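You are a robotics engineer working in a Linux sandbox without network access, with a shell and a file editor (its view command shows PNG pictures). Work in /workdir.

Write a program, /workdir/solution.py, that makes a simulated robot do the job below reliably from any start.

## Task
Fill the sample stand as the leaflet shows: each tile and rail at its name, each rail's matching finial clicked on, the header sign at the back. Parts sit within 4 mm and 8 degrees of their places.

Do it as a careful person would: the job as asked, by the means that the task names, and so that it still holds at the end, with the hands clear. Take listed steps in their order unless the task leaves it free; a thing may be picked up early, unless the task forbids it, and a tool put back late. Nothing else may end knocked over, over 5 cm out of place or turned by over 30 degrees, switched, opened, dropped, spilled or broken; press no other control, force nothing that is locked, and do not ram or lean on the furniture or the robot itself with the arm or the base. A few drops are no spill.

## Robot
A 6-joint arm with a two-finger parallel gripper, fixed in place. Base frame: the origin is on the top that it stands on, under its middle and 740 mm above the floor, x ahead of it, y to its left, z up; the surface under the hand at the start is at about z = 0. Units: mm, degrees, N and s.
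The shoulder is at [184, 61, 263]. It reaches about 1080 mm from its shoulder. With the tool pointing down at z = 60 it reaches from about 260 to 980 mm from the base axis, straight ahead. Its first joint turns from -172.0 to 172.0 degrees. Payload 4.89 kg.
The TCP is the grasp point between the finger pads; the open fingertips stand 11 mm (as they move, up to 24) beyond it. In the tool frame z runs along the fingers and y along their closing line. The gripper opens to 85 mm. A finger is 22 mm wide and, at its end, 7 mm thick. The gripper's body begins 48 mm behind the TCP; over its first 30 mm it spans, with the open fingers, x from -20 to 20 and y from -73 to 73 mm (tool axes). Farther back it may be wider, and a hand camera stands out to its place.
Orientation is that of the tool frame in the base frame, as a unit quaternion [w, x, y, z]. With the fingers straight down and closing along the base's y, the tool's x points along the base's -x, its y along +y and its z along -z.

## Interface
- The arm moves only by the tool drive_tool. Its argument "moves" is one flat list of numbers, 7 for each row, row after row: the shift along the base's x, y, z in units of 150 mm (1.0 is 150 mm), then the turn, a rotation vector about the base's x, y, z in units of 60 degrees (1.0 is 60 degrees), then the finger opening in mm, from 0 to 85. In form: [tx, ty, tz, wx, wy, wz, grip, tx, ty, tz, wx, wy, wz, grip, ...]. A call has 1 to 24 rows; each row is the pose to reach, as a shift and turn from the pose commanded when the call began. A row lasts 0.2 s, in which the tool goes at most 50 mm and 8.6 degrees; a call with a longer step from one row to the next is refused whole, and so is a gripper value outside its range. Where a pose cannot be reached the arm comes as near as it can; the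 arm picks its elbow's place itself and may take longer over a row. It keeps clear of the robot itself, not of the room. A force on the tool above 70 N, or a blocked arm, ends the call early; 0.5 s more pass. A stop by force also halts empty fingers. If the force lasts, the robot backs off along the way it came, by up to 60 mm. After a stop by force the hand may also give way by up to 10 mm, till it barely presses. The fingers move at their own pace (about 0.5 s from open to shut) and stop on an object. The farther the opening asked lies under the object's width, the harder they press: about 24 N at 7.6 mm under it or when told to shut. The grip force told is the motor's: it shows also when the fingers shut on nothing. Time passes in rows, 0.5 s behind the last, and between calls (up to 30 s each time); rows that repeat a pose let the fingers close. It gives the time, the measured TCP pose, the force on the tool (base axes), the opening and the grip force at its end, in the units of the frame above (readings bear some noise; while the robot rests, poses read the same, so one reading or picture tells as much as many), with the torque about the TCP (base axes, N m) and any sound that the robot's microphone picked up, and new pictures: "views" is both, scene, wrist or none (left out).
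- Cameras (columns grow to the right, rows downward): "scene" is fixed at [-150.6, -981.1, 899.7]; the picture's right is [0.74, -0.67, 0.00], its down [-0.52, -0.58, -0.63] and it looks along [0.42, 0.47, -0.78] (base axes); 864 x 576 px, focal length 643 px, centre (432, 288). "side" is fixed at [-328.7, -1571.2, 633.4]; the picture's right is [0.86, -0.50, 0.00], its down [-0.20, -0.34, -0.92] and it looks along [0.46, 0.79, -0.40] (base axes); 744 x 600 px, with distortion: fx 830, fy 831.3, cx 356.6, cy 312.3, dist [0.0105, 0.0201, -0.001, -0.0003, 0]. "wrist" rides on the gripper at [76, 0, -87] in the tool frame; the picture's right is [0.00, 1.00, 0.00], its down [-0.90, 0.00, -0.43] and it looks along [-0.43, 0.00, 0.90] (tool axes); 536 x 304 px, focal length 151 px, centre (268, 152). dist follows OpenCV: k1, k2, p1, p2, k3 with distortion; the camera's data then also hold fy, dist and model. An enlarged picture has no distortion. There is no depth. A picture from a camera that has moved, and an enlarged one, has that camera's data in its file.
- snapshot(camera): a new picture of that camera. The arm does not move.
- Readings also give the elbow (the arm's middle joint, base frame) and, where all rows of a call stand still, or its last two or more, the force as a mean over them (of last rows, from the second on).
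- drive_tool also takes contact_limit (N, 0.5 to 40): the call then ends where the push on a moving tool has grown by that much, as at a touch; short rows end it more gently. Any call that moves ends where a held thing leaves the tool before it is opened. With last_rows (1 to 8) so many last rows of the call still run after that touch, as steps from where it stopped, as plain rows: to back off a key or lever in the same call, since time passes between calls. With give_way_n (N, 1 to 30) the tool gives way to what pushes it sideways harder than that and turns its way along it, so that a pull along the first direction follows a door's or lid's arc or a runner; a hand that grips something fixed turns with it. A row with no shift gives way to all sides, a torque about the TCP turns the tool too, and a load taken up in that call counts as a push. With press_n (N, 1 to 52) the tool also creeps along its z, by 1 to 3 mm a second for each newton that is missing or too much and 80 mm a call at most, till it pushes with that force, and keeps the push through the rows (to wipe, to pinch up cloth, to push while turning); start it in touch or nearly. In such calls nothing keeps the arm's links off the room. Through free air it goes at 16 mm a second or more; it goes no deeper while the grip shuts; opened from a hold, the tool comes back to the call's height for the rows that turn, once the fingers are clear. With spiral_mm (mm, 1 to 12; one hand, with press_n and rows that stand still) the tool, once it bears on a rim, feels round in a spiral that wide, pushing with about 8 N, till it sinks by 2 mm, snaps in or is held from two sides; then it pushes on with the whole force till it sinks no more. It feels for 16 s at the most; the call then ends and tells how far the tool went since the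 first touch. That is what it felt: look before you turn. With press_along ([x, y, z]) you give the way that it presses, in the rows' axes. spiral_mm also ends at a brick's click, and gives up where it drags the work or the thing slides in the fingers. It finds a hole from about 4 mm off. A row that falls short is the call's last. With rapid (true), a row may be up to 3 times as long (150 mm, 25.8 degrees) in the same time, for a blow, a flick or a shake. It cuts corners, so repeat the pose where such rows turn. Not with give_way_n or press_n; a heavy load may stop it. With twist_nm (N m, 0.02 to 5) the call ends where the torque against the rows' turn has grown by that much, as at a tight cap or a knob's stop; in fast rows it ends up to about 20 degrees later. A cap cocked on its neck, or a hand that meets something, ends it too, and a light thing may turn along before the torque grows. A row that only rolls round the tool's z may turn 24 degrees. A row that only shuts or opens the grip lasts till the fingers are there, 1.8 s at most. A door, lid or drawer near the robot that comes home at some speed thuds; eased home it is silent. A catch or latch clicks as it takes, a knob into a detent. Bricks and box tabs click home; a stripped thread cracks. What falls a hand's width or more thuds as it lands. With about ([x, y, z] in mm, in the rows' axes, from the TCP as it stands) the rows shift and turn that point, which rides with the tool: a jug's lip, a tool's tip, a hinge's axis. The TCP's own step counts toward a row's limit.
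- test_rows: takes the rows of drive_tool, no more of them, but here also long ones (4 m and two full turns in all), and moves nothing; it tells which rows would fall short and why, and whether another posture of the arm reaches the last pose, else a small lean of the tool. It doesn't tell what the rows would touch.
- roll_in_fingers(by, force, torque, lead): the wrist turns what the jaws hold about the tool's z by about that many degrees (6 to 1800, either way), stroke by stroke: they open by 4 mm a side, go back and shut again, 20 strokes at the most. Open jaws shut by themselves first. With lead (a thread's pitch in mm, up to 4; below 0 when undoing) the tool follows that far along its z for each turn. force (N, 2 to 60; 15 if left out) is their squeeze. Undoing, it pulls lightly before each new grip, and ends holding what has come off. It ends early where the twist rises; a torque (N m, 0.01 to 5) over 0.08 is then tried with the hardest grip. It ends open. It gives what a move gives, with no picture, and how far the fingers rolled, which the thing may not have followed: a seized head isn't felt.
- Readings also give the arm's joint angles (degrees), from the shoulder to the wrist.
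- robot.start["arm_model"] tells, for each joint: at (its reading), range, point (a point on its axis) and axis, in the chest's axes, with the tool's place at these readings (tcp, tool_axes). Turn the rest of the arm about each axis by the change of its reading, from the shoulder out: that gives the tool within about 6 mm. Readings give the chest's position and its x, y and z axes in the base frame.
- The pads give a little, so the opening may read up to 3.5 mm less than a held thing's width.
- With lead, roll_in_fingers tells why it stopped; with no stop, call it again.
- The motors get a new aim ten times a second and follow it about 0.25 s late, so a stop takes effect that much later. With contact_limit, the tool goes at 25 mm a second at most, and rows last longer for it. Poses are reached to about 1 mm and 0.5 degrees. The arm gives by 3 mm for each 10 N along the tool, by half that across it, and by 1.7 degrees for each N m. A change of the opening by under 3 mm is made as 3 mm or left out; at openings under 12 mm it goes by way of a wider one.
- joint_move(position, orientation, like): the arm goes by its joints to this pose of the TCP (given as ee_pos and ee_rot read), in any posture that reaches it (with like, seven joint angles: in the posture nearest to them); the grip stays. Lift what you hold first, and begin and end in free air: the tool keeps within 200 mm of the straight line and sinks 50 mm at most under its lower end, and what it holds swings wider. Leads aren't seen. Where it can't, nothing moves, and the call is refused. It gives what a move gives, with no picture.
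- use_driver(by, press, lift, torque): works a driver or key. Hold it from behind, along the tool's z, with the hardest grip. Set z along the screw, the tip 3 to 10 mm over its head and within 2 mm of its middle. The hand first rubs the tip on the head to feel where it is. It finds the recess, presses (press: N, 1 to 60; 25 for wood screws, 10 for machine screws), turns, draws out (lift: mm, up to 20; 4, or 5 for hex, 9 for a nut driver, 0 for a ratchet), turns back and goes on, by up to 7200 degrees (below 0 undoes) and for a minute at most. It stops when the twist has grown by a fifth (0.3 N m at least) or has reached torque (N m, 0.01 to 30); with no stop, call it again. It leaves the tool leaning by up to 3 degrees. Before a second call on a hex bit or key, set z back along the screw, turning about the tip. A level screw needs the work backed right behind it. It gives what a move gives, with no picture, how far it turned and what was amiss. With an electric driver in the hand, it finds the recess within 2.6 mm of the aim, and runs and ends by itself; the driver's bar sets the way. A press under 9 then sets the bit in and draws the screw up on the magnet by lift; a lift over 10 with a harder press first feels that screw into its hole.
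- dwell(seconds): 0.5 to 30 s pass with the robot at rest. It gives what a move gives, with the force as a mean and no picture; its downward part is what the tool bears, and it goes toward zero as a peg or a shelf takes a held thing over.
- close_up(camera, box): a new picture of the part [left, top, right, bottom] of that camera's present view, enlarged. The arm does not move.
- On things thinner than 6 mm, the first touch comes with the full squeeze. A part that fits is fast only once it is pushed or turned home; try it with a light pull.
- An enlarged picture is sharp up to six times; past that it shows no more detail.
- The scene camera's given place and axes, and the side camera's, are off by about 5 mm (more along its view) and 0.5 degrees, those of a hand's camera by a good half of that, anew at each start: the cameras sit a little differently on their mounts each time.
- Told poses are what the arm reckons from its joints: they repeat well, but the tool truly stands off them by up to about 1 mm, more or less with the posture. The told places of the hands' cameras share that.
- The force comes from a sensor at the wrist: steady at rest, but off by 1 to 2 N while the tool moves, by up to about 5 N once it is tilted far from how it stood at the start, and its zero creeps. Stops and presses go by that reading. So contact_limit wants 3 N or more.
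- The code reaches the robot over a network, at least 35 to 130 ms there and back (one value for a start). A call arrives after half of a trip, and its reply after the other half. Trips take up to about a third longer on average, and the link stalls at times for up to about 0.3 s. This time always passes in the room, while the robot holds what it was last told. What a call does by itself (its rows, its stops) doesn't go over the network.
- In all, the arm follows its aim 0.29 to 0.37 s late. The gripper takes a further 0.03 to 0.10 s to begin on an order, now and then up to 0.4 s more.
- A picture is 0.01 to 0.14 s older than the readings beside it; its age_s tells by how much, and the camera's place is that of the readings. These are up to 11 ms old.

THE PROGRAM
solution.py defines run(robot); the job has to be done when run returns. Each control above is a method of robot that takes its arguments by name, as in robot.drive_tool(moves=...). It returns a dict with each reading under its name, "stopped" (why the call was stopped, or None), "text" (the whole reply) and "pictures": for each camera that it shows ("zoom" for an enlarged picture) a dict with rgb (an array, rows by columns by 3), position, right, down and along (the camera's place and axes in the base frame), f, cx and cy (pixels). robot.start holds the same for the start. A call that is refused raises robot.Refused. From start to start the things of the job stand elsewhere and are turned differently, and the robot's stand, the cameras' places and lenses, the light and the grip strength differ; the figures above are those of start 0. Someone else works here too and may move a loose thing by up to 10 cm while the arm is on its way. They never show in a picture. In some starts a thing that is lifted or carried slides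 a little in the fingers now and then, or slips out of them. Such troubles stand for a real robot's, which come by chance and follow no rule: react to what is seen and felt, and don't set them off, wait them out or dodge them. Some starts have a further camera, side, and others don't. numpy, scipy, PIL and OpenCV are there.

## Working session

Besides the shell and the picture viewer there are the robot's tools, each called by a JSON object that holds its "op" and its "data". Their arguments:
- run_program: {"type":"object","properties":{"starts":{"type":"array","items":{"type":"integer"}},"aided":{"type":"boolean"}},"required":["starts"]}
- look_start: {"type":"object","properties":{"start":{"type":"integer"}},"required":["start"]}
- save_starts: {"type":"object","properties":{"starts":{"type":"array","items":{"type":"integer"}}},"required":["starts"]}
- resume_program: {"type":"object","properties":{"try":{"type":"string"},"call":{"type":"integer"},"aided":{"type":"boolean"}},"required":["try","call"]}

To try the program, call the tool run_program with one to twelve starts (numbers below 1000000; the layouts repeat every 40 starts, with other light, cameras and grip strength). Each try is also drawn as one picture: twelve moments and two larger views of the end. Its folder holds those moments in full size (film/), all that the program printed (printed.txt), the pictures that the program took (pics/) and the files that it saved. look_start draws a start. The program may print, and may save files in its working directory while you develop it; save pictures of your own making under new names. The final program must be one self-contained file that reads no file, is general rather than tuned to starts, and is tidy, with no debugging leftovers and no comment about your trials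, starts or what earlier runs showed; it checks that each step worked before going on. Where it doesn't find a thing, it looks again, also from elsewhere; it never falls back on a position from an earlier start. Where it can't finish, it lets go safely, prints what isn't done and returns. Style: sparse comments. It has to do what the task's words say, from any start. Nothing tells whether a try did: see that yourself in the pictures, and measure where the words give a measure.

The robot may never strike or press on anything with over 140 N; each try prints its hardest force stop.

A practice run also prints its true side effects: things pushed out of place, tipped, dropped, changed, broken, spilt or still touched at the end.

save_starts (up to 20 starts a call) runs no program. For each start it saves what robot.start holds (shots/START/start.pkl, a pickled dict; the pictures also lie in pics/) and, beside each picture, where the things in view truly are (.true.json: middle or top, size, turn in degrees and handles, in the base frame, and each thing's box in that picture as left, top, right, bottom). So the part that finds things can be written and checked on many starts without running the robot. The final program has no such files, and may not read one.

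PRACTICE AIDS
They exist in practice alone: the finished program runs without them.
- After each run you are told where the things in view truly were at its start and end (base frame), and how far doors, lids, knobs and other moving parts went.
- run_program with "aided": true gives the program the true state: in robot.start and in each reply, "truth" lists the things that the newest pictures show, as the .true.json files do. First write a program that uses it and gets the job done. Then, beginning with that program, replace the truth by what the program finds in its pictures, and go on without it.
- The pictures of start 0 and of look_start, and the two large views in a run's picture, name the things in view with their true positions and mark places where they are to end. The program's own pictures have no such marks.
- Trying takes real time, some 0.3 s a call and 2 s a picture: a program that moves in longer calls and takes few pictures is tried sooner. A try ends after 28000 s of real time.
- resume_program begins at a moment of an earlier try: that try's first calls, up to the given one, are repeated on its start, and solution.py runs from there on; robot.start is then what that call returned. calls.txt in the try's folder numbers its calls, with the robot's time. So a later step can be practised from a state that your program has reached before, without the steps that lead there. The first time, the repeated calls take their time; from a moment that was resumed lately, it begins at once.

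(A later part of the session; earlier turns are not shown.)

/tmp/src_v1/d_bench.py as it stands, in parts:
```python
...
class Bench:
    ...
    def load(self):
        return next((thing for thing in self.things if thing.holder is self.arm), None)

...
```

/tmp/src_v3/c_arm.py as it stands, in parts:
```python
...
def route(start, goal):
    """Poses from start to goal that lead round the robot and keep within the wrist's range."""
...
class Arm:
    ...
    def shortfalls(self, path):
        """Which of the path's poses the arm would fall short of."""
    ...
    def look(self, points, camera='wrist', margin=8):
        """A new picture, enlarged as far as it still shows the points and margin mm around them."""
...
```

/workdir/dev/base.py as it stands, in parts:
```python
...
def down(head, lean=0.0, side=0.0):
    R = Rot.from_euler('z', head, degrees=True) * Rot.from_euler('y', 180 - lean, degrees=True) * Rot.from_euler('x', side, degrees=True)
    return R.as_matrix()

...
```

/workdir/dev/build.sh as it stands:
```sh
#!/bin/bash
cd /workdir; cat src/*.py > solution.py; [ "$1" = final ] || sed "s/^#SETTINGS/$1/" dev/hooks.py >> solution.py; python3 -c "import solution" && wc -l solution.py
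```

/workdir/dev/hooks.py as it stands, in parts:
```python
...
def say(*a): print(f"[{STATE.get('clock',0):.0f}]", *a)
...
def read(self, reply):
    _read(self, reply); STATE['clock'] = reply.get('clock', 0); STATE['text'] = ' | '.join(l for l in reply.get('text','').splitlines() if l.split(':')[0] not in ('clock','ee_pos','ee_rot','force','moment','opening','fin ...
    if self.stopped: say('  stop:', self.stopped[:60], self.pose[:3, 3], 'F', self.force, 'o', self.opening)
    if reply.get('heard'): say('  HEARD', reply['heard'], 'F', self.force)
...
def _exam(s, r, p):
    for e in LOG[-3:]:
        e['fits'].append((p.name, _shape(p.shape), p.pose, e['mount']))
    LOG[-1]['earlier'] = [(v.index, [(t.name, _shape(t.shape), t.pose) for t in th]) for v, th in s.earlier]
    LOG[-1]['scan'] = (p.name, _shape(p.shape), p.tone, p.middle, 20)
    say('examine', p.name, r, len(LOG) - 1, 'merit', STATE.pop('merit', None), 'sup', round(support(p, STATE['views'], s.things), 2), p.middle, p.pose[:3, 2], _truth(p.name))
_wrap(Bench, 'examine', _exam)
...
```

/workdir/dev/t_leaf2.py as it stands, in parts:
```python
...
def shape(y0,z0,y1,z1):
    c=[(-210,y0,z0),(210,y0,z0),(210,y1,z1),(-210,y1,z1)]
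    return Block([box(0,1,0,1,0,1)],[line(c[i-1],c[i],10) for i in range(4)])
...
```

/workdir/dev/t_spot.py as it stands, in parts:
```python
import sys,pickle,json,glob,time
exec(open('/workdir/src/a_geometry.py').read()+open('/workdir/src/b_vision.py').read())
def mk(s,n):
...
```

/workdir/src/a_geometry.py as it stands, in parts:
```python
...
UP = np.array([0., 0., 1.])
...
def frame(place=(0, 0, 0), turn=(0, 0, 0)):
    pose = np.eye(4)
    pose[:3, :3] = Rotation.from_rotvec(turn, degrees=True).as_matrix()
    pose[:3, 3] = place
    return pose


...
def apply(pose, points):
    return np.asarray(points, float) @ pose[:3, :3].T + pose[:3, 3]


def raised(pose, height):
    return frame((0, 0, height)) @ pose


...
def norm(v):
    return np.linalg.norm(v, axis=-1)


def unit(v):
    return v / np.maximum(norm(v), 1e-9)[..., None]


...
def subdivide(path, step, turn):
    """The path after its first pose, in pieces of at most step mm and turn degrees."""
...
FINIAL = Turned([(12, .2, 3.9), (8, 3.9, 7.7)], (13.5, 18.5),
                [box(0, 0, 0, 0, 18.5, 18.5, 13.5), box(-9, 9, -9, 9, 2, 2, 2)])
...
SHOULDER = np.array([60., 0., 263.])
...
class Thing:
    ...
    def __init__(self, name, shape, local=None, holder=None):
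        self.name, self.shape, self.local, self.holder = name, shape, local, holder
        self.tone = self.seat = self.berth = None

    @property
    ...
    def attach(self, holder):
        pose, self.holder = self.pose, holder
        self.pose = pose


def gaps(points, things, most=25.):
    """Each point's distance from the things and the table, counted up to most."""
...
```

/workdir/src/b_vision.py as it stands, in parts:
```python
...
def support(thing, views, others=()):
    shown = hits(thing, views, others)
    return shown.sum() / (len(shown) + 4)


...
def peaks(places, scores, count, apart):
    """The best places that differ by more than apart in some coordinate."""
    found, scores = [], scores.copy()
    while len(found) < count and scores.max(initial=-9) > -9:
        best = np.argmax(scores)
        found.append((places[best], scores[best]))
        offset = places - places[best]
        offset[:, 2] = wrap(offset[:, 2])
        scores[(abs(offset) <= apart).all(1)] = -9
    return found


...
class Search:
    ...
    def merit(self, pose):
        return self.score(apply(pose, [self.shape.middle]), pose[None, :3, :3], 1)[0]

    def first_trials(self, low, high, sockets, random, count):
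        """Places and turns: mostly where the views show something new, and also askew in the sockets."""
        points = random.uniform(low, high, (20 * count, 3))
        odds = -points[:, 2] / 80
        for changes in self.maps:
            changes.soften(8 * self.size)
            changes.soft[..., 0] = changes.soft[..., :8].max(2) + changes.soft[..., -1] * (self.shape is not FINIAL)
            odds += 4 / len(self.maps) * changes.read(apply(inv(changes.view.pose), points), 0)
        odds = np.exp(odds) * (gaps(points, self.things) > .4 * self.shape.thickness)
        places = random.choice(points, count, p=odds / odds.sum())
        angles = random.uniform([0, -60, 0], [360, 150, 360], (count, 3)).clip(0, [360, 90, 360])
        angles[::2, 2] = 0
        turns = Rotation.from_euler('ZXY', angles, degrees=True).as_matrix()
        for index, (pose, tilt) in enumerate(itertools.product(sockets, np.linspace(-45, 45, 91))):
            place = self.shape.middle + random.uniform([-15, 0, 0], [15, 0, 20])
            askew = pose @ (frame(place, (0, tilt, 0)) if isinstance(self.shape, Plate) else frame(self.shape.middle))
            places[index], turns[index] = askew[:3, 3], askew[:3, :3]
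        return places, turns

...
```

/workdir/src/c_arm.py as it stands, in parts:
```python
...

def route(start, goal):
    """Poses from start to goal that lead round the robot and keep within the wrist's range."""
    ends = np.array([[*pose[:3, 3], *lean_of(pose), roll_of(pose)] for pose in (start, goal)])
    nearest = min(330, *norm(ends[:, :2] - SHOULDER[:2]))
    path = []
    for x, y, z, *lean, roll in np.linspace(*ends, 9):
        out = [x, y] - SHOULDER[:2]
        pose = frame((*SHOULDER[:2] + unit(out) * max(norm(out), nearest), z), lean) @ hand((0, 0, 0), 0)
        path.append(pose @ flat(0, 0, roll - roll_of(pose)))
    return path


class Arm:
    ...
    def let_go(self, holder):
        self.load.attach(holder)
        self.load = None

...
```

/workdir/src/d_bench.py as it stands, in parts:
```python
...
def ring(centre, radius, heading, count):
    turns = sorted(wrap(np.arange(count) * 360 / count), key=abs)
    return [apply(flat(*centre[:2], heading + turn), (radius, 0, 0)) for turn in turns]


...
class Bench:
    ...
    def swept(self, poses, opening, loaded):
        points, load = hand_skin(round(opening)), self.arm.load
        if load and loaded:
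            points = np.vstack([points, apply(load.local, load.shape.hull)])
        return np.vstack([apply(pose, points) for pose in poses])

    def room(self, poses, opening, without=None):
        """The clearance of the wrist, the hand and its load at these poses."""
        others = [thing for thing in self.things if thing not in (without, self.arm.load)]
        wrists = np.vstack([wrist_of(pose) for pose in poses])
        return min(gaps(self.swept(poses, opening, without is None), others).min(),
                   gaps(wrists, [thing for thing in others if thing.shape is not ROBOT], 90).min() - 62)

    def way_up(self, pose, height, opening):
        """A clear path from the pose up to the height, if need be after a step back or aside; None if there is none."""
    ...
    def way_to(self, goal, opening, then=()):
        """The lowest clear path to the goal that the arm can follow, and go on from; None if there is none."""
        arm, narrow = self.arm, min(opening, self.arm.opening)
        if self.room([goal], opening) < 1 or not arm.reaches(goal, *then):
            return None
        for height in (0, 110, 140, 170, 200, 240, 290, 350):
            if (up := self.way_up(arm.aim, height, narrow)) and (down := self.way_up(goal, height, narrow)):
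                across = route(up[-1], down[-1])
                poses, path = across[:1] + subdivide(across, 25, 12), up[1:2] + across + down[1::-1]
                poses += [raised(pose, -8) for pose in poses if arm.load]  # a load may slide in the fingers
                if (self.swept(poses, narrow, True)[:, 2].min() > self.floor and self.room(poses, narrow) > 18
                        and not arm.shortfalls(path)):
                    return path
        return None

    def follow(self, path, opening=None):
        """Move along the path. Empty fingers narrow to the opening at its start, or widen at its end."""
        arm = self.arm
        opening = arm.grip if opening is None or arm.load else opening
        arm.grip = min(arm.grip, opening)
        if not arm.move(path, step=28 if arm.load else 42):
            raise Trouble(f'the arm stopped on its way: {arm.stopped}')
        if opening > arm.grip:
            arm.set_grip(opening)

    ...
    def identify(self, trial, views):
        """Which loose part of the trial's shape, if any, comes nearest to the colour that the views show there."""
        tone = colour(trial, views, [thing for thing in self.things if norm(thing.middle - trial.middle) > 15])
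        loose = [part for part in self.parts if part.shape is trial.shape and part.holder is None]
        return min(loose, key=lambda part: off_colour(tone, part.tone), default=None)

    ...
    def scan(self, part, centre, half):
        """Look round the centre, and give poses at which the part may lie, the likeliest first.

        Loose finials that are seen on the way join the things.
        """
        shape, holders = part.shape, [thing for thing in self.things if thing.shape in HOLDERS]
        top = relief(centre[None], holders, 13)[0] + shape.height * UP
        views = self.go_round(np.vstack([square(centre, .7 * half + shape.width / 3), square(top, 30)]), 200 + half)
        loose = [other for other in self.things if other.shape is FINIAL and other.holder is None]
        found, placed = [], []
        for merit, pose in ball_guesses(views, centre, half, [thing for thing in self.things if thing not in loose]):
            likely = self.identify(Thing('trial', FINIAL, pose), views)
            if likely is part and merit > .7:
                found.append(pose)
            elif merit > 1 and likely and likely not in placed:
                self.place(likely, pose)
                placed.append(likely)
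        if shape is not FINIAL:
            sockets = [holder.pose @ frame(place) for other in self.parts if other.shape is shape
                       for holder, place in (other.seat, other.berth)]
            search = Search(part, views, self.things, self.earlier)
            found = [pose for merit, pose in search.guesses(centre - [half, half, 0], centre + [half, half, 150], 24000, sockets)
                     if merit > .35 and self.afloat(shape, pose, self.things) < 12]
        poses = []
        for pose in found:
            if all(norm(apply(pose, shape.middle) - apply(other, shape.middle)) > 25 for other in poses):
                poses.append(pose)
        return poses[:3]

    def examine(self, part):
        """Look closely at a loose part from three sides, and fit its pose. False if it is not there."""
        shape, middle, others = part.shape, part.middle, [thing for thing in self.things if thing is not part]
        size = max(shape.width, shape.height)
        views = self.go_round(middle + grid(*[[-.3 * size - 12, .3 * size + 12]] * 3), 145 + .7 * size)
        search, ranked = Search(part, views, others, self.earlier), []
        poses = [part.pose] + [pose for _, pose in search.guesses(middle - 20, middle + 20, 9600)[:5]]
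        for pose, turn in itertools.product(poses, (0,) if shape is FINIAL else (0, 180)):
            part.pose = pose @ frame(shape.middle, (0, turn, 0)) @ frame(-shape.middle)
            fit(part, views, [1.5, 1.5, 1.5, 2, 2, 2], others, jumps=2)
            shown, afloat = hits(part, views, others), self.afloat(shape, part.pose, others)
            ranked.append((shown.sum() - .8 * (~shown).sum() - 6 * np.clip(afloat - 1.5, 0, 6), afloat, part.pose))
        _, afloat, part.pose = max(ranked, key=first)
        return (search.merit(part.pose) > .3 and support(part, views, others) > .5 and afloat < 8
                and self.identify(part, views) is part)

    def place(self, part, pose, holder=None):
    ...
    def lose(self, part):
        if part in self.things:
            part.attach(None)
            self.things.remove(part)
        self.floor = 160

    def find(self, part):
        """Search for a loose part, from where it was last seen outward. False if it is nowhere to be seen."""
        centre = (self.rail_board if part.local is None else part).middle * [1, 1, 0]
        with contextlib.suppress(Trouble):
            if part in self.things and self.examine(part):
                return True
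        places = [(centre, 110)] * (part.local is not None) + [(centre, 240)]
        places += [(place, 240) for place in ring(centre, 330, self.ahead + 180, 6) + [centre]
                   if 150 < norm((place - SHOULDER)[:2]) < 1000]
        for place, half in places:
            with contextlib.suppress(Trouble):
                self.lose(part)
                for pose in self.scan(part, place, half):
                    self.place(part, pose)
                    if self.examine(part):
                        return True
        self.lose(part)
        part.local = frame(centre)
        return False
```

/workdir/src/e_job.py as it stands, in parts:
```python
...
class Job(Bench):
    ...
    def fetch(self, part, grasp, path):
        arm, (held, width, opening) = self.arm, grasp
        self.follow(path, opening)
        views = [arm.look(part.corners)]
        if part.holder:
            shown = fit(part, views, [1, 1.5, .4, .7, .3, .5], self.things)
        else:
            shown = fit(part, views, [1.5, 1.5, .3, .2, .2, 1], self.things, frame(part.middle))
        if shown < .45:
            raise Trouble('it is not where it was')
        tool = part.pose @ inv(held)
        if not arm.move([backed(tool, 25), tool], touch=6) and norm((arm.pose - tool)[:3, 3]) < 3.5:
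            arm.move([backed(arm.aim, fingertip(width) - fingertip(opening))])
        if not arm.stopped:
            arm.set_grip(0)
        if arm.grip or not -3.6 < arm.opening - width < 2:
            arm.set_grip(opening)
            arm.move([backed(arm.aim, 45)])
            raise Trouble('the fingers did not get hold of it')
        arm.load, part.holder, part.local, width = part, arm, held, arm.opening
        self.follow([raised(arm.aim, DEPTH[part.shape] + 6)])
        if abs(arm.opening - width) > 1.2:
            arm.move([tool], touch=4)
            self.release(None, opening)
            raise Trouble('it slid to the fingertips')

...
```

```bash
cd /workdir; python3 - <<'EOF'
def rep(a,b):
    global s
    assert s.count(a)>=1,(a,s.count(a))
    s=s.replace(a,b)
p='src/b_vision.py'; s=open(p).read()
rep("odds = np.exp(odds) * (gaps(points, self.things) > .4 * self.shape.thickness)","odds = np.exp(odds - 20 * (gaps(points, self.things) < .4 * self.shape.thickness))")
open(p,'w').write(s)
p='src/c_arm.py'; s=open(p).read()
rep('''def route(start, goal):
    """Poses from start to goal that lead round the robot and keep within the wrist's range."""''','''def route(start, goal, bow=0):
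    """Poses from start to goal that lead round the robot and keep within the wrist's range; bow mm aside midway."""''')
rep('''    path = []
    for x, y, z, *lean, roll in np.linspace(*ends, 9):
''','''    path, steps = [], np.linspace(*ends, 9)
    steps[:, :3] += bow * np.sin(np.linspace(0, np.pi, 9))[:, None] * unit(np.cross(UP, ends[1, :3] - ends[0, :3]))
    for x, y, z, *lean, roll in steps:
''')
open(p,'w').write(s)
p='src/d_bench.py'; s=open(p).read()
a=s.index("        for height in (0, 110, 140"); b=s.index("    def follow(")
s=s[:a]+'''        for height in (0, *range(110, 270, 18), 300, 350) if arm.load else (0, 110, 140, 170, 200, 240, 290, 350):
            if (up := self.way_up(arm.aim, height, narrow)) and (down := self.way_up(goal, height, narrow)):
                for bow in (0, 60, -60) if arm.load else (0,):
                    across = route(up[-1], down[-1], bow)
                    poses, path = across[:1] + subdivide(across, 25, 12), up[1:2] + across + down[1::-1]
                    poses += [raised(pose, -8) for pose in poses if arm.load]  # a load may slide in the fingers
                    if (self.swept(poses, narrow, True)[:, 2].min() > self.floor and self.room(poses, narrow) > 18
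                            and not arm.shortfalls(path)):
                        return path
        return None

'''+s[b:]
rep('''        poses = []
        for pose in found:
            if all(norm(apply(pose, shape.middle) - apply(other, shape.middle)) > 25 for other in poses):
                poses.append(pose)
        return poses[:3]
''','''        return found
''')
rep('"""Look closely at a loose part from three sides, and fit its pose. False if it is not there."""','"""Look closely at a loose part from three sides, fit its pose, and tell how clearly it is there."""')
rep('''        return (search.merit(part.pose) > .3 and support(part, views, others) > .5 and afloat < 8
                and self.identify(part, views) is part)
''','''        shown = support(part, views, others)
        return (shown + search.merit(part.pose)) * (shown > .48 and afloat < 8 and self.identify(part, views) is part)
''')
a=s.index("    def find(self")
s=s[:a]+'''    def sightings(self, part, centre):
        """Examine each pose at which the part may lie, from the centre outward; None comes after each wide look."""
        if part in self.things:
            with contextlib.suppress(Trouble):
                yield self.examine(part), part.pose
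        places = [(centre, 110)] * (part.local is not None) + [(centre, 240)]
        places += [(place, 240) for place in ring(centre, 330, self.ahead + 180, 6) + [centre]
                   if 150 < norm((place - SHOULDER)[:2]) < 1000]
        tried = list(part.missed)
        for place, half in places:
            with contextlib.suppress(Trouble):
                self.lose(part)
                most = len(tried) + 3
                for pose in self.scan(part, place, half):
                    middle = apply(pose, part.shape.middle)
                    if len(tried) < most and all(norm(middle - other) > 20 for other in tried):
                        tried.append(middle)
                        self.place(part, pose)
                        yield self.examine(part), part.pose
            if half > 200:
                yield None

    def find(self, part):
        """Search for a loose part; a faint sighting counts only where a wide look shows no better one."""
        centre = (self.rail_board if part.local is None else part).middle if part.left_at is None else part.left_at
        clear, faint = (1.45, 1.3) if part.shape is FINIAL else (1.2, .85)
        best = (0, None)
        for sighting in self.sightings(part, centre * [1, 1, 0]):
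            best = max(best, sighting or best, key=first)
            if best[0] > (clear if sighting else faint):
                self.place(part, best[1])
                return True
        self.lose(part)
        part.local = frame(centre)
        return False
'''
open(p,'w').write(s)
p='src/a_geometry.py'; s=open(p).read()
rep("        self.tone = self.seat = self.berth = None\n","        self.tone = self.seat = self.berth = self.left_at = None\n        self.missed = []  # where the fingers shut on nothing\n")
open(p,'w').write(s)
p='src/c_arm.py'; s=open(p).read()
rep('''        self.load.attach(holder)
        self.load = None''','''        self.load.attach(holder)
        self.load.left_at, self.load = self.load.middle, None''')
open(p,'w').write(s)
p='src/e_job.py'; s=open(p).read()
rep('''        if arm.grip or not -3.6 < arm.opening - width < 2:
''','''        if arm.grip or not -3.6 < arm.opening - width < 2:
            part.missed += [part.middle] * bool(arm.opening < 1.5)
''')
open(p,'w').write(s)
p='dev/hooks.py'; s=open(p).read()
rep("say('examine', p.name, r,","say('examine', p.name, round(r, 2),")
open(p,'w').write(s)
EOF
dev/build.sh "DROPS = ['tile', 'tile', 'rail', 'finial']"; python3 dev/t_plan.py 2>&1 | tail -2
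```

```text
1933 solution.py
copper finial -> copper rail 27.0 41.0 tcp in part [-12.47   0.    25.32] [ 0.71  0.   -0.71] lean [35.51 20.5  -0.  ] room 1.3 1.0 s
copper finial -> copper rail 27.0 41.0 tcp in part [-0.    0.   32.14] [ 0.  0. -1.] lean [ 0. -0.  0.] room 8.5 0.3 s
```

```bash
cd /workdir; python3 - <<'EOF'
def rep(a,b):
    global s
    assert s.count(a)>=1,(a,s.count(a))
    s=s.replace(a,b)
p='src/d_bench.py'; s=open(p).read()
rep("tried = list(part.missed)","tried = []")
rep("""        best = (0, None)
        for sighting in self.sightings(part, centre * [1, 1, 0]):
            best = max(best, sighting or best, key=first)
            if best[0] > (clear if sighting else faint):
                self.place(part, best[1])
                return True
""","""        best = (faint, None)
        for merit, pose in self.sightings(part, centre * [1, 1, 0]):
            if merit > clear:
                part.last_seen = part.middle
                return True
            if pose is None and best[1] is not None:
                self.place(part, best[1])
                return True
            if pose is not None and all(norm(part.middle - place) > 20 for place in part.missed):
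                best = max(best, (merit, pose), key=first)
""")
rep("                yield None\n","                yield 0, None\n")
rep("None comes after each wide look.","no pose comes after each wide look.")
rep("left_at","last_seen")
open(p,'w').write(s)
for p in ('src/a_geometry.py','src/c_arm.py'):
    s=open(p).read(); rep("left_at","last_seen"); open(p,'w').write(s)
EOF
dev/build.sh "DROPS = ['tile', 'tile', 'rail', 'finial']"
```

```text
1937 solution.py
```

{"op": "run_program", "data": {"starts": [79,53,43,45], "aided": true}}

```text
start 79: the program ran to its end; ended at 6964 s after 3676 calls; force stops 1, the hardest at 93 N; side effects: none; picture: runs/017_start79/film.png
truly, at the start (base frame, mm): sample stand middle [300.0, -480.0, 45.0], turned -90.0 degrees; blue enamel tile middle [305.0, -223.0, 47.0], turned -90.0 degrees; red enamel tile middle [365.0, -127.0, 47.0], turned -90.0 degrees; cream enamel tile middle [245.0, -223.0, 47.0], turned -90.0 degrees; green enamel tile middle [245.0, -127.0, 47.0], turned -90.0 degrees; black enamel tile middle [365.0, -223.0, 47.0], turned -90.0 degrees; yellow enamel tile middle [305.0, -127.0, 47.0], turned -90.0 degrees; header sign middle [420.0, -175.0, 49.0], turned -90.0 degrees; brass rail sample middle [370.0, -770.0, 56.0], turned -90.0 degrees; copper rail sample middle [370.0, -825.0, 56.0], turned -90.0 degrees; nickel rail sample middle [370.0, -715.0, 56.0], turned -90.0 degrees; brass finial middle [205.0, -905.0, 16.0], turned -61.0 degrees; copper finial middle [254.0, -718.0, 25.0], turned -123.0 degrees; nickel finial middle [207.0, -769.0, 13.0], turned 96.0 degrees
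truly, at the end (base frame, mm): sample stand middle [300.0, -480.0, 45.0], turned -90.0 degrees; blue enamel tile middle [249.0, -355.0, 46.0], turned -90.0 degrees; red enamel tile middle [249.0, -425.0, 46.0], turned -90.0 degrees; cream enamel tile middle [249.0, -495.0, 46.0], turned -90.0 degrees; green enamel tile middle [304.0, -355.0, 70.0], turned -90.0 degrees; black enamel tile middle [304.0, -425.0, 70.0], turned -89.0 degrees; yellow enamel tile middle [304.0, -495.0, 70.0], turned -90.0 degrees; header sign middle [360.0, -425.0, 112.0], turned -90.0 degrees; brass rail sample middle [246.0, -595.0, 55.0], turned -105.0 degrees; copper rail sample middle [300.0, -594.0, 55.0], turned -90.0 degrees; nickel rail sample middle [354.0, -595.0, 55.0], turned -84.0 degrees; brass finial middle [246.0, -595.0, 106.0], turned -41.0 degrees; copper finial middle [300.0, -594.0, 106.0], turned -118.0 degrees; nickel finial middle [354.0, -595.0, 106.0], turned -135.0 degrees; rail board middle [320.0, -770.0, 15.0], turned -90.0 degrees; tile board middle [320.0, -175.0, 14.0], turned -90.0 degrees
yellow tile: it slipped out of the fingers (forced)
cream tile: it slipped out of the fingers (forced)
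nickel rail: it slipped out of the fingers (forced)
brass finial: it slipped out of the fingers (forced)
nickel rail: there is no way to take it
nickel rail: there is no way to take it
nickel rail: there is no way to take it
nickel rail: there is no way to take it
nickel rail: it is not to be found
copper rail: there is no way to take it
copper rail: it is not to be found
nickel rail: there is no way to take it
nickel rail: there is no way to take it
nickel rail: there is no way to take it
nickel rail: there is no way to take it
nickel rail: there is no way to take it
copper rail: it is not to be found
nickel finial: it is not to be found
Not in place: copper rail, nickel finial, copper finial
[6964] END real 5682 cpu 3328

start 53: the program ran to its end; ended at 1258 s after 681 calls; force stops 0; side effects: none; picture: runs/017_start53/film.png
truly, at the start (base frame, mm): sample stand middle [529.0, -312.0, 45.0], turned -178.0 degrees; blue enamel tile middle [777.0, -305.0, 47.0], turned 180.0 degrees; red enamel tile middle [873.0, -365.0, 47.0], turned 180.0 degrees; cream enamel tile middle [777.0, -245.0, 47.0], turned 180.0 degrees; green enamel tile middle [873.0, -245.0, 47.0], turned 180.0 degrees; black enamel tile middle [777.0, -365.0, 47.0], turned 180.0 degrees; yellow enamel tile middle [873.0, -305.0, 47.0], turned 180.0 degrees; header sign middle [825.0, -420.0, 49.0], turned 180.0 degrees; brass rail sample middle [230.0, -388.0, 56.0], turned -179.0 degrees; copper rail sample middle [175.0, -389.0, 56.0], turned -179.0 degrees; nickel rail sample middle [285.0, -386.0, 56.0], turned -179.0 degrees; brass finial middle [175.0, -186.0, 16.0], turned 171.0 degrees; copper finial middle [283.0, -291.0, 25.0], turned 1.0 degrees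; nickel finial middle [310.0, -120.0, 16.0], turned -85.0 degrees; stand leaflet middle [256.0, -557.0, 133.0], turned 180.0 degrees; rail board middle [229.0, -338.0, 15.0], turned -179.0 degrees
truly, at the end (base frame, mm): sample stand middle [529.0, -312.0, 45.0], turned -178.0 degrees; blue enamel tile middle [652.0, -257.0, 46.0], turned -178.0 degrees; red enamel tile middle [583.0, -259.0, 46.0], turned -177.0 degrees; cream enamel tile middle [512.0, -262.0, 46.0], turned -178.0 degrees; green enamel tile middle [654.0, -311.0, 70.0], turned -178.0 degrees; black enamel tile middle [585.0, -314.0, 70.0], turned -178.0 degrees; yellow enamel tile middle [514.0, -317.0, 70.0], turned -178.0 degrees; header sign middle [587.0, -371.0, 112.0], turned -178.0 degrees; brass rail sample middle [412.0, -263.0, 55.0], turned -148.0 degrees; copper rail sample middle [414.0, -317.0, 55.0], turned -29.0 degrees; nickel rail sample middle [416.0, -371.0, 55.0], turned -163.0 degrees; brass finial middle [412.0, -263.0, 106.0], turned 145.0 degrees; copper finial middle [414.0, -317.0, 106.0], turned 22.0 degrees; nickel finial middle [416.0, -371.0, 106.0], turned -143.0 degrees; tile board middle [825.0, -320.0, 14.0], turned 180.0 degrees; rail board middle [229.0, -338.0, 15.0], turned -179.0 degrees
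header sign: it slipped out of the fingers
green tile: it slipped out of the fingers (forced)
red tile: it slipped out of the fingers (forced)
copper rail: it slipped out of the fingers (forced)
nickel finial: it slipped out of the fingers (forced)
The stand is filled.
[1258] END real 963 cpu 381

start 43: the program ran to its end; ended at 989 s after 548 calls; force stops 0; side effects: none; picture: runs/017_start43/film.png
truly, at the start (base frame, mm): sample stand middle [525.0, -302.0, 45.0], turned 179.0 degrees; blue enamel tile middle [777.0, -305.0, 47.0], turned 180.0 degrees; red enamel tile middle [873.0, -365.0, 47.0], turned 180.0 degrees; cream enamel tile middle [777.0, -245.0, 47.0], turned 180.0 degrees; green enamel tile middle [873.0, -245.0, 47.0], turned 180.0 degrees; black enamel tile middle [777.0, -365.0, 47.0], turned 180.0 degrees; yellow enamel tile middle [873.0, -305.0, 47.0], turned 180.0 degrees; header sign middle [825.0, -420.0, 49.0], turned 180.0 degrees; brass rail sample middle [230.0, -370.0, 56.0], turned -180.0 degrees; copper rail sample middle [175.0, -370.0, 56.0], turned -180.0 degrees; nickel rail sample middle [285.0, -370.0, 56.0], turned -180.0 degrees; brass finial middle [209.0, -172.0, 16.0], turned -157.0 degrees; copper finial middle [274.0, -226.0, 25.0], turned 73.0 degrees; nickel finial middle [230.0, -275.0, 25.0], turned 0.0 degrees; rail board middle [230.0, -320.0, 15.0], turned 180.0 degrees; stand leaflet middle [251.0, -547.0, 133.0], turned 178.0 degrees
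truly, at the end (base frame, mm): sample stand middle [525.0, -302.0, 45.0], turned 179.0 degrees; blue enamel tile middle [650.0, -253.0, 46.0], turned 180.0 degrees; red enamel tile middle [580.0, -252.0, 46.0], turned 179.0 degrees; cream enamel tile middle [511.0, -252.0, 46.0], turned 180.0 degrees; green enamel tile middle [650.0, -307.0, 70.0], turned 0.0 degrees; black enamel tile middle [580.0, -307.0, 70.0], turned 179.0 degrees; yellow enamel tile middle [510.0, -307.0, 70.0], turned 180.0 degrees; header sign middle [580.0, -363.0, 112.0], turned 179.0 degrees; brass rail sample middle [410.0, -247.0, 55.0], turned -150.0 degrees; copper rail sample middle [410.0, -301.0, 55.0], turned -159.0 degrees; nickel rail sample middle [409.0, -355.0, 55.0], turned -165.0 degrees; brass finial middle [410.0, -247.0, 106.0], turned -174.0 degrees; copper finial middle [410.0, -301.0, 106.0], turned 76.0 degrees; nickel finial middle [409.0, -355.0, 106.0], turned 26.0 degrees; tile board middle [825.0, -320.0, 14.0], turned 180.0 degrees; rail board middle [230.0, -320.0, 15.0], turned 180.0 degrees
green tile: it slipped out of the fingers (forced)
green tile: it slipped out of the fingers (forced)
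copper rail: it slipped out of the fingers (forced)
nickel finial: it slipped out of the fingers (forced)
The stand is filled.
[988] END real 701 cpu 240

start 45: the program ran to its end; ended at 1143 s after 579 calls; force stops 0; side effects: none; picture: runs/017_start45/film.png
truly, at the start (base frame, mm): sample stand middle [317.0, -481.0, 45.0], turned -85.0 degrees; blue enamel tile middle [305.0, -223.0, 47.0], turned -90.0 degrees; red enamel tile middle [365.0, -127.0, 47.0], turned -90.0 degrees; cream enamel tile middle [245.0, -223.0, 47.0], turned -90.0 degrees; green enamel tile middle [245.0, -127.0, 47.0], turned -90.0 degrees; black enamel tile middle [365.0, -223.0, 47.0], turned -90.0 degrees; yellow enamel tile middle [305.0, -127.0, 47.0], turned -90.0 degrees; header sign middle [420.0, -175.0, 49.0], turned -90.0 degrees; brass rail sample middle [366.0, -782.0, 56.0], turned -88.0 degrees; copper rail sample middle [367.0, -837.0, 56.0], turned -88.0 degrees; nickel rail sample middle [364.0, -727.0, 56.0], turned -88.0 degrees; brass finial middle [272.0, -839.0, 25.0], turned 92.0 degrees; copper finial middle [221.0, -752.0, 25.0], turned 143.0 degrees; nickel finial middle [271.0, -784.0, 25.0], turned 92.0 degrees
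truly, at the end (base frame, mm): sample stand middle [317.0, -481.0, 45.0], turned -85.0 degrees; blue enamel tile middle [257.0, -361.0, 46.0], turned -85.0 degrees; red enamel tile middle [263.0, -431.0, 46.0], turned -86.0 degrees; cream enamel tile middle [268.0, -500.0, 46.0], turned -86.0 degrees; green enamel tile middle [311.0, -357.0, 70.0], turned -85.0 degrees; black enamel tile middle [317.0, -426.0, 70.0], turned -85.0 degrees; yellow enamel tile middle [322.0, -496.0, 70.0], turned -85.0 degrees; header sign middle [375.0, -422.0, 112.0], turned -85.0 degrees; brass rail sample middle [273.0, -600.0, 55.0], turned -100.0 degrees; copper rail sample middle [326.0, -596.0, 55.0], turned -79.0 degrees; nickel rail sample middle [381.0, -591.0, 55.0], turned -86.0 degrees; brass finial middle [273.0, -600.0, 106.0], turned 82.0 degrees; copper finial middle [326.0, -596.0, 106.0], turned 157.0 degrees; nickel finial middle [381.0, -591.0, 106.0], turned 103.0 degrees; tile board middle [320.0, -175.0, 14.0], turned -90.0 degrees; rail board middle [316.0, -783.0, 15.0], turned -88.0 degrees
black tile: it slipped out of the fingers (forced)
blue tile: it slipped out of the fingers (forced)
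copper rail: it slipped out of the fingers (forced)
brass finial: it slipped out of the fingers (forced)
The stand is filled.
[1143] END real 820 cpu 312
```

```bash
cd /workdir; wc -l src/*.py; cat src/e_job.py
```

```text
  435 src/a_geometry.py
  415 src/b_vision.py
  156 src/c_arm.py
  389 src/d_bench.py
  415 src/e_job.py
 1810 total


# ---------------------------------------------------------------- handling

PAD = grid(np.arange(-10.5, 11), [0], -np.arange(.5, 30))
HOVER = 27


def pinches(shape):
    """Where a part can be held: a frame whose y is the closing line, the width there, and the bearing surface.

    That is given as its extent sideways, up and down, and the least area that the pads have to cover.
    """
    for side in (0, 90, 180, 270):
        across, up = (shape.height, shape.width) if side % 180 else (shape.width, shape.height)
        base = frame(shape.middle, (0, side, 0))
        for spin in range(0, 360, 15):
            if isinstance(shape, Plate) and spin % 180 == 0:
                yield base @ flat(0, 0, spin, up / 2 - 11), shape.thickness, (25, 11, 40, 200)
            elif isinstance(shape, Plate) and spin % 90 == 0 and across < 78:
                yield base @ flat(0, 0, spin, 12), across, (shape.thickness / 2, 15, 40, 15)
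            elif shape is RAIL and side % 180 == 0:
                yield base @ flat(0, 0, spin, 26), shape.width, (2, 14, 40, 50)
                yield base @ flat(0, 0, spin, 10), shape.width, (2, 30, 40, 50)
            elif shape is FINIAL and side % 180 == 0:
                yield base @ flat(0, 0, spin), shape.width, (3, 3, 3, 32)


def levelled(part):
    """The part's pose; a round one is spun about its axis until its y lies level."""
    pose = part.pose
    if isinstance(part.shape, Plate) or pose[2, 2] > .99:
        return pose
    return pose @ flat(0, 0, np.degrees(np.arctan2(-pose[2, 1], -pose[2, 0])))


def crowding(room, least, value):
    """The value with a cost for passing close by something; None with less than the least room."""
    return None if room < least else (5 * max(0, 6 - room) + 40 * max(0, 1 - room), value)


def awkwardness(shape, grip, up):
    """A cost for a grip that leans and lies off to the side of the part's middle, with up in the part's axes."""
    lean = angle(up, -grip[:3, 2])
    return np.inf if lean > 62 else lean + lean ** 2 / 40 + norm(np.cross(up, grip[:3, 3] - shape.middle)) / 2


def seats(part):
    holder, place = part.seat
    return [Thing(part.name, part.shape, frame(place, spin * UP), holder) for spin in SPINS[part.shape]]


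def berths(part):
    """Sockets in the part's board, where it can be put down for a better grip; the sign also fits on end."""
    if not part.berth:
        return []
    (board, place), shape = part.berth, part.shape
    poses = [frame(place, spin * UP) for spin in SPINS[shape]]
    if shape is SIGN:
        poses += [pose @ frame(shape.width / 2 * UP, (0, side, 0)) @ frame(-shape.middle)
                  for pose in poses for side in (90, -90)]
    return [Thing(part.name, shape, pose, board) for pose in poses]


def base_of(socket):
    return socket.holder.holder or socket.holder


def up_of(socket):
    return socket.holder.pose[:3, 2]


def height_over(socket, part):
    return (part.middle - socket.middle) @ up_of(socket)


def mouth_of(socket):
    """The middle of the socket's opening."""
    bottom = ((socket.hull - socket.middle) @ up_of(socket)).min()
    return socket.middle + (bottom + DEPTH[socket.shape]) * up_of(socket)


def turn_between(socket, part):
    return norm(turn_of(inv(socket.pose) @ part.pose))


def tool_over(socket, held, height):
    return frame(height * up_of(socket)) @ socket.pose @ inv(held)


class Job(Bench):
    def __init__(self, robot):
        super().__init__(robot)
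        self.surveyed, self.clicked = False, set()

    def is_home(self, part):
        return part.holder is part.seat[0] and (part.shape is not FINIAL or part in self.clicked)

    def placings(self, part, held, width, sockets):
        """The sockets in which the hand has room to put the part, the best first."""
        options = [(strain(tool_over(socket, held, 0)) + 20 * (isinstance(part.shape, Plate) and socket.local[0, 0] < 0), socket)
                   for socket in sockets]

        def refine(socket):
            tool = tool_over(socket, held, 0)
            poses = [tool, tool_over(socket, held, DEPTH[part.shape] + 20), backed(tool, 30)]
            return crowding(self.room(poses, max(width + 7, 15), part), -2, socket)

        return (socket for _, socket in cheapest(options, refine))

    def grasps(self, part, sockets, margin):
        """Ways to take the part for these sockets: its pose in the hand, the width and the opening; the best first."""
        part.pose = pose = levelled(part)
        ups = {tuple(socket.local[2, :3].round()) for socket in sockets}
        options = []
        for (pinch, width, surface), slant in itertools.product(pinches(part.shape), range(-90, 91, 15)):
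            grip = pinch @ hand((0, 0, 0), 0, slant)
            tool, cost = pose @ grip, awkwardness(part.shape, grip, pose[2, :3])
            cost += min((awkwardness(part.shape, grip, np.array(up)) for up in ups), default=0)
            if cost < np.inf:
                cost += strain(tool) - norm(lean_of(tool)) + 60 * abs(tool[2, 1]) + (60 if ups else -30) * (width > 30)
                options.append((cost - pinch[2, 3] / 2, (pinch, slant, width, surface)))

        def refine(option):
            pinch, slant, width, (across, above, below, least) = option
            choices = []
            for bite, shift in itertools.product((10, 6, 3, 1.5, 0, -3, -5, -7, -8.5), (0, 4, -4, 7, -7)):
                tip = hand((0, 0, 0), 0, slant) @ frame((shift, 0, bite))
                x, _, z = apply(tip, PAD).T
                if ((abs(x) < across) & (z < above) & (z > -below)).sum() >= least:
                    held = inv(backed(pinch @ tip, fingertip(width)))
                    choices += [(6 * (10 - bite) + 5 * abs(shift) - spare / 7, (held, width, min(width + spare, 85)))
                                for spare in (14, 7)]
            return next(cheapest(choices, fits), None)

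        def fits(grasp):
            held, width, opening = grasp
            tool = pose @ inv(held)
            room = self.room([tool], width, part)
            if room >= margin:
                room = min(room, self.room([tool, backed(tool, 20), backed(tool, 40)], opening))
            return crowding(room, margin, grasp)

        return (grasp for _, grasp in cheapest(options, refine))

    def plan(self, part):
        """The sockets to take the part to (none: the bare table), the grasp for that, and the way to it."""
        arm, aims = self.arm, [seats(part)]
        if part.holder is None:
            aims += [sockets for sockets in [berths(part)] if sockets] + [[]]
        elif part.local[2, 2] < .5:
            aims.append([socket for socket in berths(part) if socket.local[2, 2] > .5])
        for margin, sockets in itertools.product((.8, -2), aims):
            for held, width, opening in itertools.islice(self.grasps(part, sockets, margin), 60):
                tool = part.pose @ inv(held)
                ends = (tool_over(socket, held, 0) for socket in self.placings(part, held, width, sockets))
                if not sockets or any(map(arm.reaches, itertools.islice(ends, 4))):
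                    if path := self.way_to(backed(tool, 40), opening, [tool]):
                        return sockets, (held, width, opening), path
        raise Trouble('there is no way to take it')

    def fetch(self, part, grasp, path):
        arm, (held, width, opening) = self.arm, grasp
        self.follow(path, opening)
        views = [arm.look(part.corners)]
        if part.holder:
            shown = fit(part, views, [1, 1.5, .4, .7, .3, .5], self.things)
        else:
            shown = fit(part, views, [1.5, 1.5, .3, .2, .2, 1], self.things, frame(part.middle))
        if shown < .45:
            raise Trouble('it is not where it was')
        tool = part.pose @ inv(held)
        if not arm.move([backed(tool, 25), tool], touch=6) and norm((arm.pose - tool)[:3, 3]) < 3.5:
            arm.move([backed(arm.aim, fingertip(width) - fingertip(opening))])
        if not arm.stopped:
            arm.set_grip(0)
        if arm.grip or not -3.6 < arm.opening - width < 2:
            part.missed += [part.middle] * bool(arm.opening < 1.5)
            arm.set_grip(opening)
            arm.move([backed(arm.aim, 45)])
            raise Trouble('the fingers did not get hold of it')
        arm.load, part.holder, part.local, width = part, arm, held, arm.opening
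        self.follow([raised(arm.aim, DEPTH[part.shape] + 6)])
        if abs(arm.opening - width) > 1.2:
            arm.move([tool], touch=4)
            self.release(None, opening)
            raise Trouble('it slid to the fingertips')

    def sight(self, part, socket, reviewed):
        """Measure the held part and the socket in the same pictures.

        False where the part is not to be seen, or the socket's base neither now nor in a review.
        """
        arm, base = self.arm, base_of(socket)
        points = np.vstack([part.corners, square(mouth_of(socket), 30)])
        views, former = [arm.look(points)], (base.pose, part.local)
        if fit(base, views, [1, 1, .4, .1, .1, .3], self.things) < .5:
            base.pose = former[0]
            if not reviewed:
                return False
        views += self.scene_view(base, points)
        if socket.holder is not base:
            fit(socket.holder, views, [.2, .2, .2, .7, .7, 0], self.things, socket.holder.pose @ frame((0, 0, 12)))
        axes = arm.pose @ frame((0, 0, fingertip(arm.opening) - 8))
        trials = [(fit(part, views, [1.5, .4, 2, .5, 2, .5], self.things, axes) + .04, part.local)]
        for slide in (0, 7, 14, 21) if trials[0][0] < .8 else ():
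            part.pose = raised(arm.pose @ former[1], -slide)
            trials.append((fit(part, views, [4, .4, 4, 1, 7, 1], self.things, axes, jumps=2) - slide / 700, part.local))
        shown, part.local = max(trials, key=first)
        if shown < .45:
            part.local = former[1]
        return shown >= .45

    def approach(self, part, sockets):
        """Bring the held part over the best of the sockets, and give that."""
        for socket in itertools.islice(self.placings(part, part.local, self.arm.opening, sockets), 20):
            over, home = (tool_over(socket, part.local, height) for height in (DEPTH[part.shape] + HOVER, 0))
            if path := self.way_to(over, self.arm.opening, [home]):
                self.follow(path)
                return socket
        raise Trouble('there is no way to its place')

    def insert(self, part, sockets):
        arm, depth = self.arm, DEPTH[part.shape]
        misses, reviewed = 0, False
        for _ in range(9):
            socket = self.approach(part, sockets)
            if not self.sight(part, socket, reviewed):
                self.review(base_of(socket))
                reviewed = True
                continue
            change = inv(arm.pose) @ tool_over(socket, part.local, depth + HOVER)
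            if norm(change[:3, 3]) > 4 or norm(turn_of(change)) > 3:
                continue
            snaps = arm.snaps
            if part.shape is SIGN and socket.local[2, 2] > .5:
                self.sink_by_corner(part, socket, (0, 0, 1, -1)[misses % 4])
            else:
                self.sink(part, socket)
            if height_over(socket, part) >= 5:
                self.sight(part, socket, reviewed)
            if height_over(socket, part) < 5 and (part.shape is not FINIAL or self.click(socket, snaps)):
                self.release(socket.holder)
                view = self.review(base_of(socket), 0, 45) if part.shape is SIGN else arm.look(part.corners)
                if not self.sits(part, socket, [view]):
                    raise Trouble('it does not sit in its socket')
                return
            misses, reviewed = misses + 1, False
            self.follow([frame((depth + HOVER - height_over(socket, part)) * up_of(socket)) @ arm.aim])
        raise Trouble('it does not go in')

    def sink(self, part, socket):
        arm, depth = self.arm, DEPTH[part.shape]
        over, home = (tool_over(socket, part.local, height) for height in (depth + 8, -5))
        arm.move([over, home], touch=5)
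        if 5 < height_over(socket, part) < depth + 2:
            arm.move([home], touch=9)
        if depth - 6 < height_over(socket, part) < depth + 2:
            arm.feel(-up_of(socket))

    def sink_by_corner(self, part, socket, aside):
        """Dip one corner of the sign in, slide it to the slot's end, and let the other one down."""
        arm, corner = self.arm, frame((SIGN.width / 2, 0, 0))

        def tool_at(along, across, height, tilt):
            return socket.pose @ corner @ frame((along, across, height), (0, tilt, 0)) @ inv(part.local @ corner)

        if arm.move([tool_at(-3, aside, 24, 3), tool_at(-3, aside, 11, 3)], touch=5):
            arm.move([tool_at(3, aside, 11, 3)], step=.8, touch=3.5)
            along = (inv(socket.pose @ corner) @ part.pose @ corner)[0, 3]
            if not arm.move([tool_at(along - .3, aside, 9, 1), tool_at(along - .6, aside, 5, 0)], touch=6):
                return
            arm.move([tool_at(along - .6, aside, -5, 0)], touch=5)

    def click(self, socket, snaps):
        """Press the held finial down until it is heard to snap."""
        arm, start = self.arm, self.arm.aim
        for push in range(7, 24, 3):
            if arm.snaps > snaps or norm(arm.force) > 36:
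                break
            arm.move([frame(-push * up_of(socket)) @ start], step=3)
        if arm.snaps > snaps:
            self.clicked.add(arm.load)
        arm.move([start])
        return arm.snaps > snaps

    def release(self, holder, opening=15):
        self.arm.let_go(holder)
        self.arm.set_grip(max(self.arm.opening + 7, opening))
        self.follow([backed(self.arm.aim, 40)])

    def sits(self, part, socket, views):
        """Whether the views show the part in the socket; if so, that is its place from now on."""
        trial = Thing(part.name, part.shape, socket.local, socket.holder)
        spread = [.5, .5, 1.2, 1.5, 1.5, .4 * isinstance(part.shape, Plate)]
        axes = frame(mouth_of(socket), turn_of(socket.holder.pose))
        shown = fit(trial, views, spread, [thing for thing in self.things if thing is not part], axes)
        height = height_over(socket, trial)
        if shown < .5 or height > 3.5:
            return False
        self.place(part, raised(trial.local, -height), trial.holder)
        return True

    def bare_spots(self):
        """Places on the table with nothing on or near them, each with a cost."""
        centre = self.stand.middle * [1, 1, 0]
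        view = self.arm.look(square(centre, 450), 'scene')
        beside = apply(self.stand.pose, STAND.patches[(STAND.patches[:, 3:] == TABLE).all(1), :3])
        beside = beside[view.sees(beside + UP, self.things)]
        table = np.median(tones(view.sample(view.project(beside))), 0) if len(beside) else tones(TABLE)
        spots = centre + grid(np.arange(-400, 401, 40), np.arange(-400, 401, 40), [0])
        pixels = view.project(spots[:, None] + grid(np.arange(-100, 101, 10), np.arange(-100, 101, 10), [0]))
        odd = np.minimum(off_colour(tones(view.sample(pixels)), table).max(1) + ~view.within(pixels).all(1), 1)
        others = [thing for thing in self.things if thing is not self.arm.load]
        crowded = 140 - np.min([gap(apply(inv(thing.pose), spots), thing.shape.solids) for thing in others], 0)
        off_reach = np.maximum(abs(norm((spots - SHOULDER)[:, :2]) - 600) - 110, 0)
        costs = 300 * odd + 2 * np.maximum(crowded, 0) + off_reach + norm(spots - centre) / 10
        return [(cost, spot) for spot, cost in peaks(spots, -costs / 1000, 4, 70)]

    def lay_down(self, part):
        """Put the held part on the bare table, as flat as the hand allows."""
        arm, options = self.arm, []
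        others = [thing for thing in self.things if thing is not part]
        for (merit, spot), heading, lean in itertools.product(self.bare_spots(), range(0, 360, 30), range(-45, 46, 15)):
            tool = hand(spot, heading, lean)
            tool = raised(tool, 1 - self.swept([tool], arm.opening, True)[:, 2].min())
            pose = tool @ part.local
            middle = apply(pose, part.shape.middle)
            next_hand = middle + 130 * unit(pose[:3, 2] * [1, 1, 0]) + 70 * UP
            cost = strain(tool) / 2 + 4 * middle[2] - gaps(next_hand[None], others, 70)[0]
            options.append((cost - 1000 * merit, tool))
        for _, tool in itertools.islice(cheapest(options, lambda tool: (0, tool)), 40):
            if path := self.way_to(raised(tool, 30), arm.opening, [tool]):
                self.follow(path)
                arm.move([raised(tool, -3)], touch=4)
                return self.release(None)
        raise Trouble('there is nowhere to put it down')

    def transfer(self, part):
        """Move the part once: to its seat, or where no grasp allows that, to its berth or the bare table."""
        sockets, grasp, path = self.plan(part)
        try:
            self.fetch(part, grasp, path)
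            if sockets:
                self.insert(part, sockets)
        finally:
            if self.arm.load:
                self.lay_down(part)

    def recheck(self, part):
        """After a mishap, see where the holders stand and whether the part sits in one of them."""
        self.lose(part)
        for sockets in (seats(part), berths(part)):
            if sockets and part.local is not None and norm(sockets[0].middle - part.middle) < 160:
                socket = min(sockets, key=lambda socket: turn_between(socket, part))
                if self.sits(part, socket, [self.review(base_of(socket), 0, 45)]):
                    return

    def mount(self, part):
        for _ in range(7):
            if self.is_home(part):
                return
            try:
                if part.holder is None and not self.find(part):
                    return print(f'{part.name}: it is not to be found')
                for socket in seats(part) + berths(part):
                    if norm(socket.middle - part.middle) < 3 and turn_between(socket, part) < 9:
                        part.attach(socket.holder)
                if not self.is_home(part):
                    self.transfer(part)
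            except Trouble as trouble:
                print(f'{part.name}: {trouble}')
                if self.arm.load:
                    raise
                self.recheck(part)

    def inspect(self):
        """Check from two sides that all that was mounted still sits in its seat; a finial speaks for its rail."""
        views, bearing = [self.review(self.stand, turn, 45) for turn in (40, -20)], []
        for part in filter(self.is_home, reversed(self.parts)):
            socket = min(seats(part), key=lambda socket: turn_between(socket, part))
            if part in bearing or self.sits(part, socket, views):
                bearing.append(part.holder)
            else:
                self.recheck(part)

    def do(self):
        self.survey()
        self.surveyed = True
        for _ in range(3):
            for part in self.parts:
                if part.shape is not FINIAL or self.is_home(part.seat[0]):
                    self.mount(part)
            self.inspect()
            if all(map(self.is_home, self.parts)):
                return

    def stand_clear(self):
        """Set down whatever is still held, right where it is, and lift the hand away."""
        arm = self.arm
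        if arm.load:
            arm.move([raised(arm.aim, 15 - arm.aim[2, 3])], touch=4)
            self.release(None)
        arm.move(self.way_up(arm.aim, 200, arm.opening) or [at_least(arm.aim, 200)])


def run(robot):
    job = Job(robot)
    for step in (job.do, job.stand_clear):
        try:
            step()
        except (Trouble, robot.Refused) as trouble:
            print(trouble)
    left = [part.name for part in job.parts if not job.is_home(part)] if job.surveyed else ['all parts']
    print('Not in place: ' + ', '.join(left) if left else 'The stand is filled.')
```

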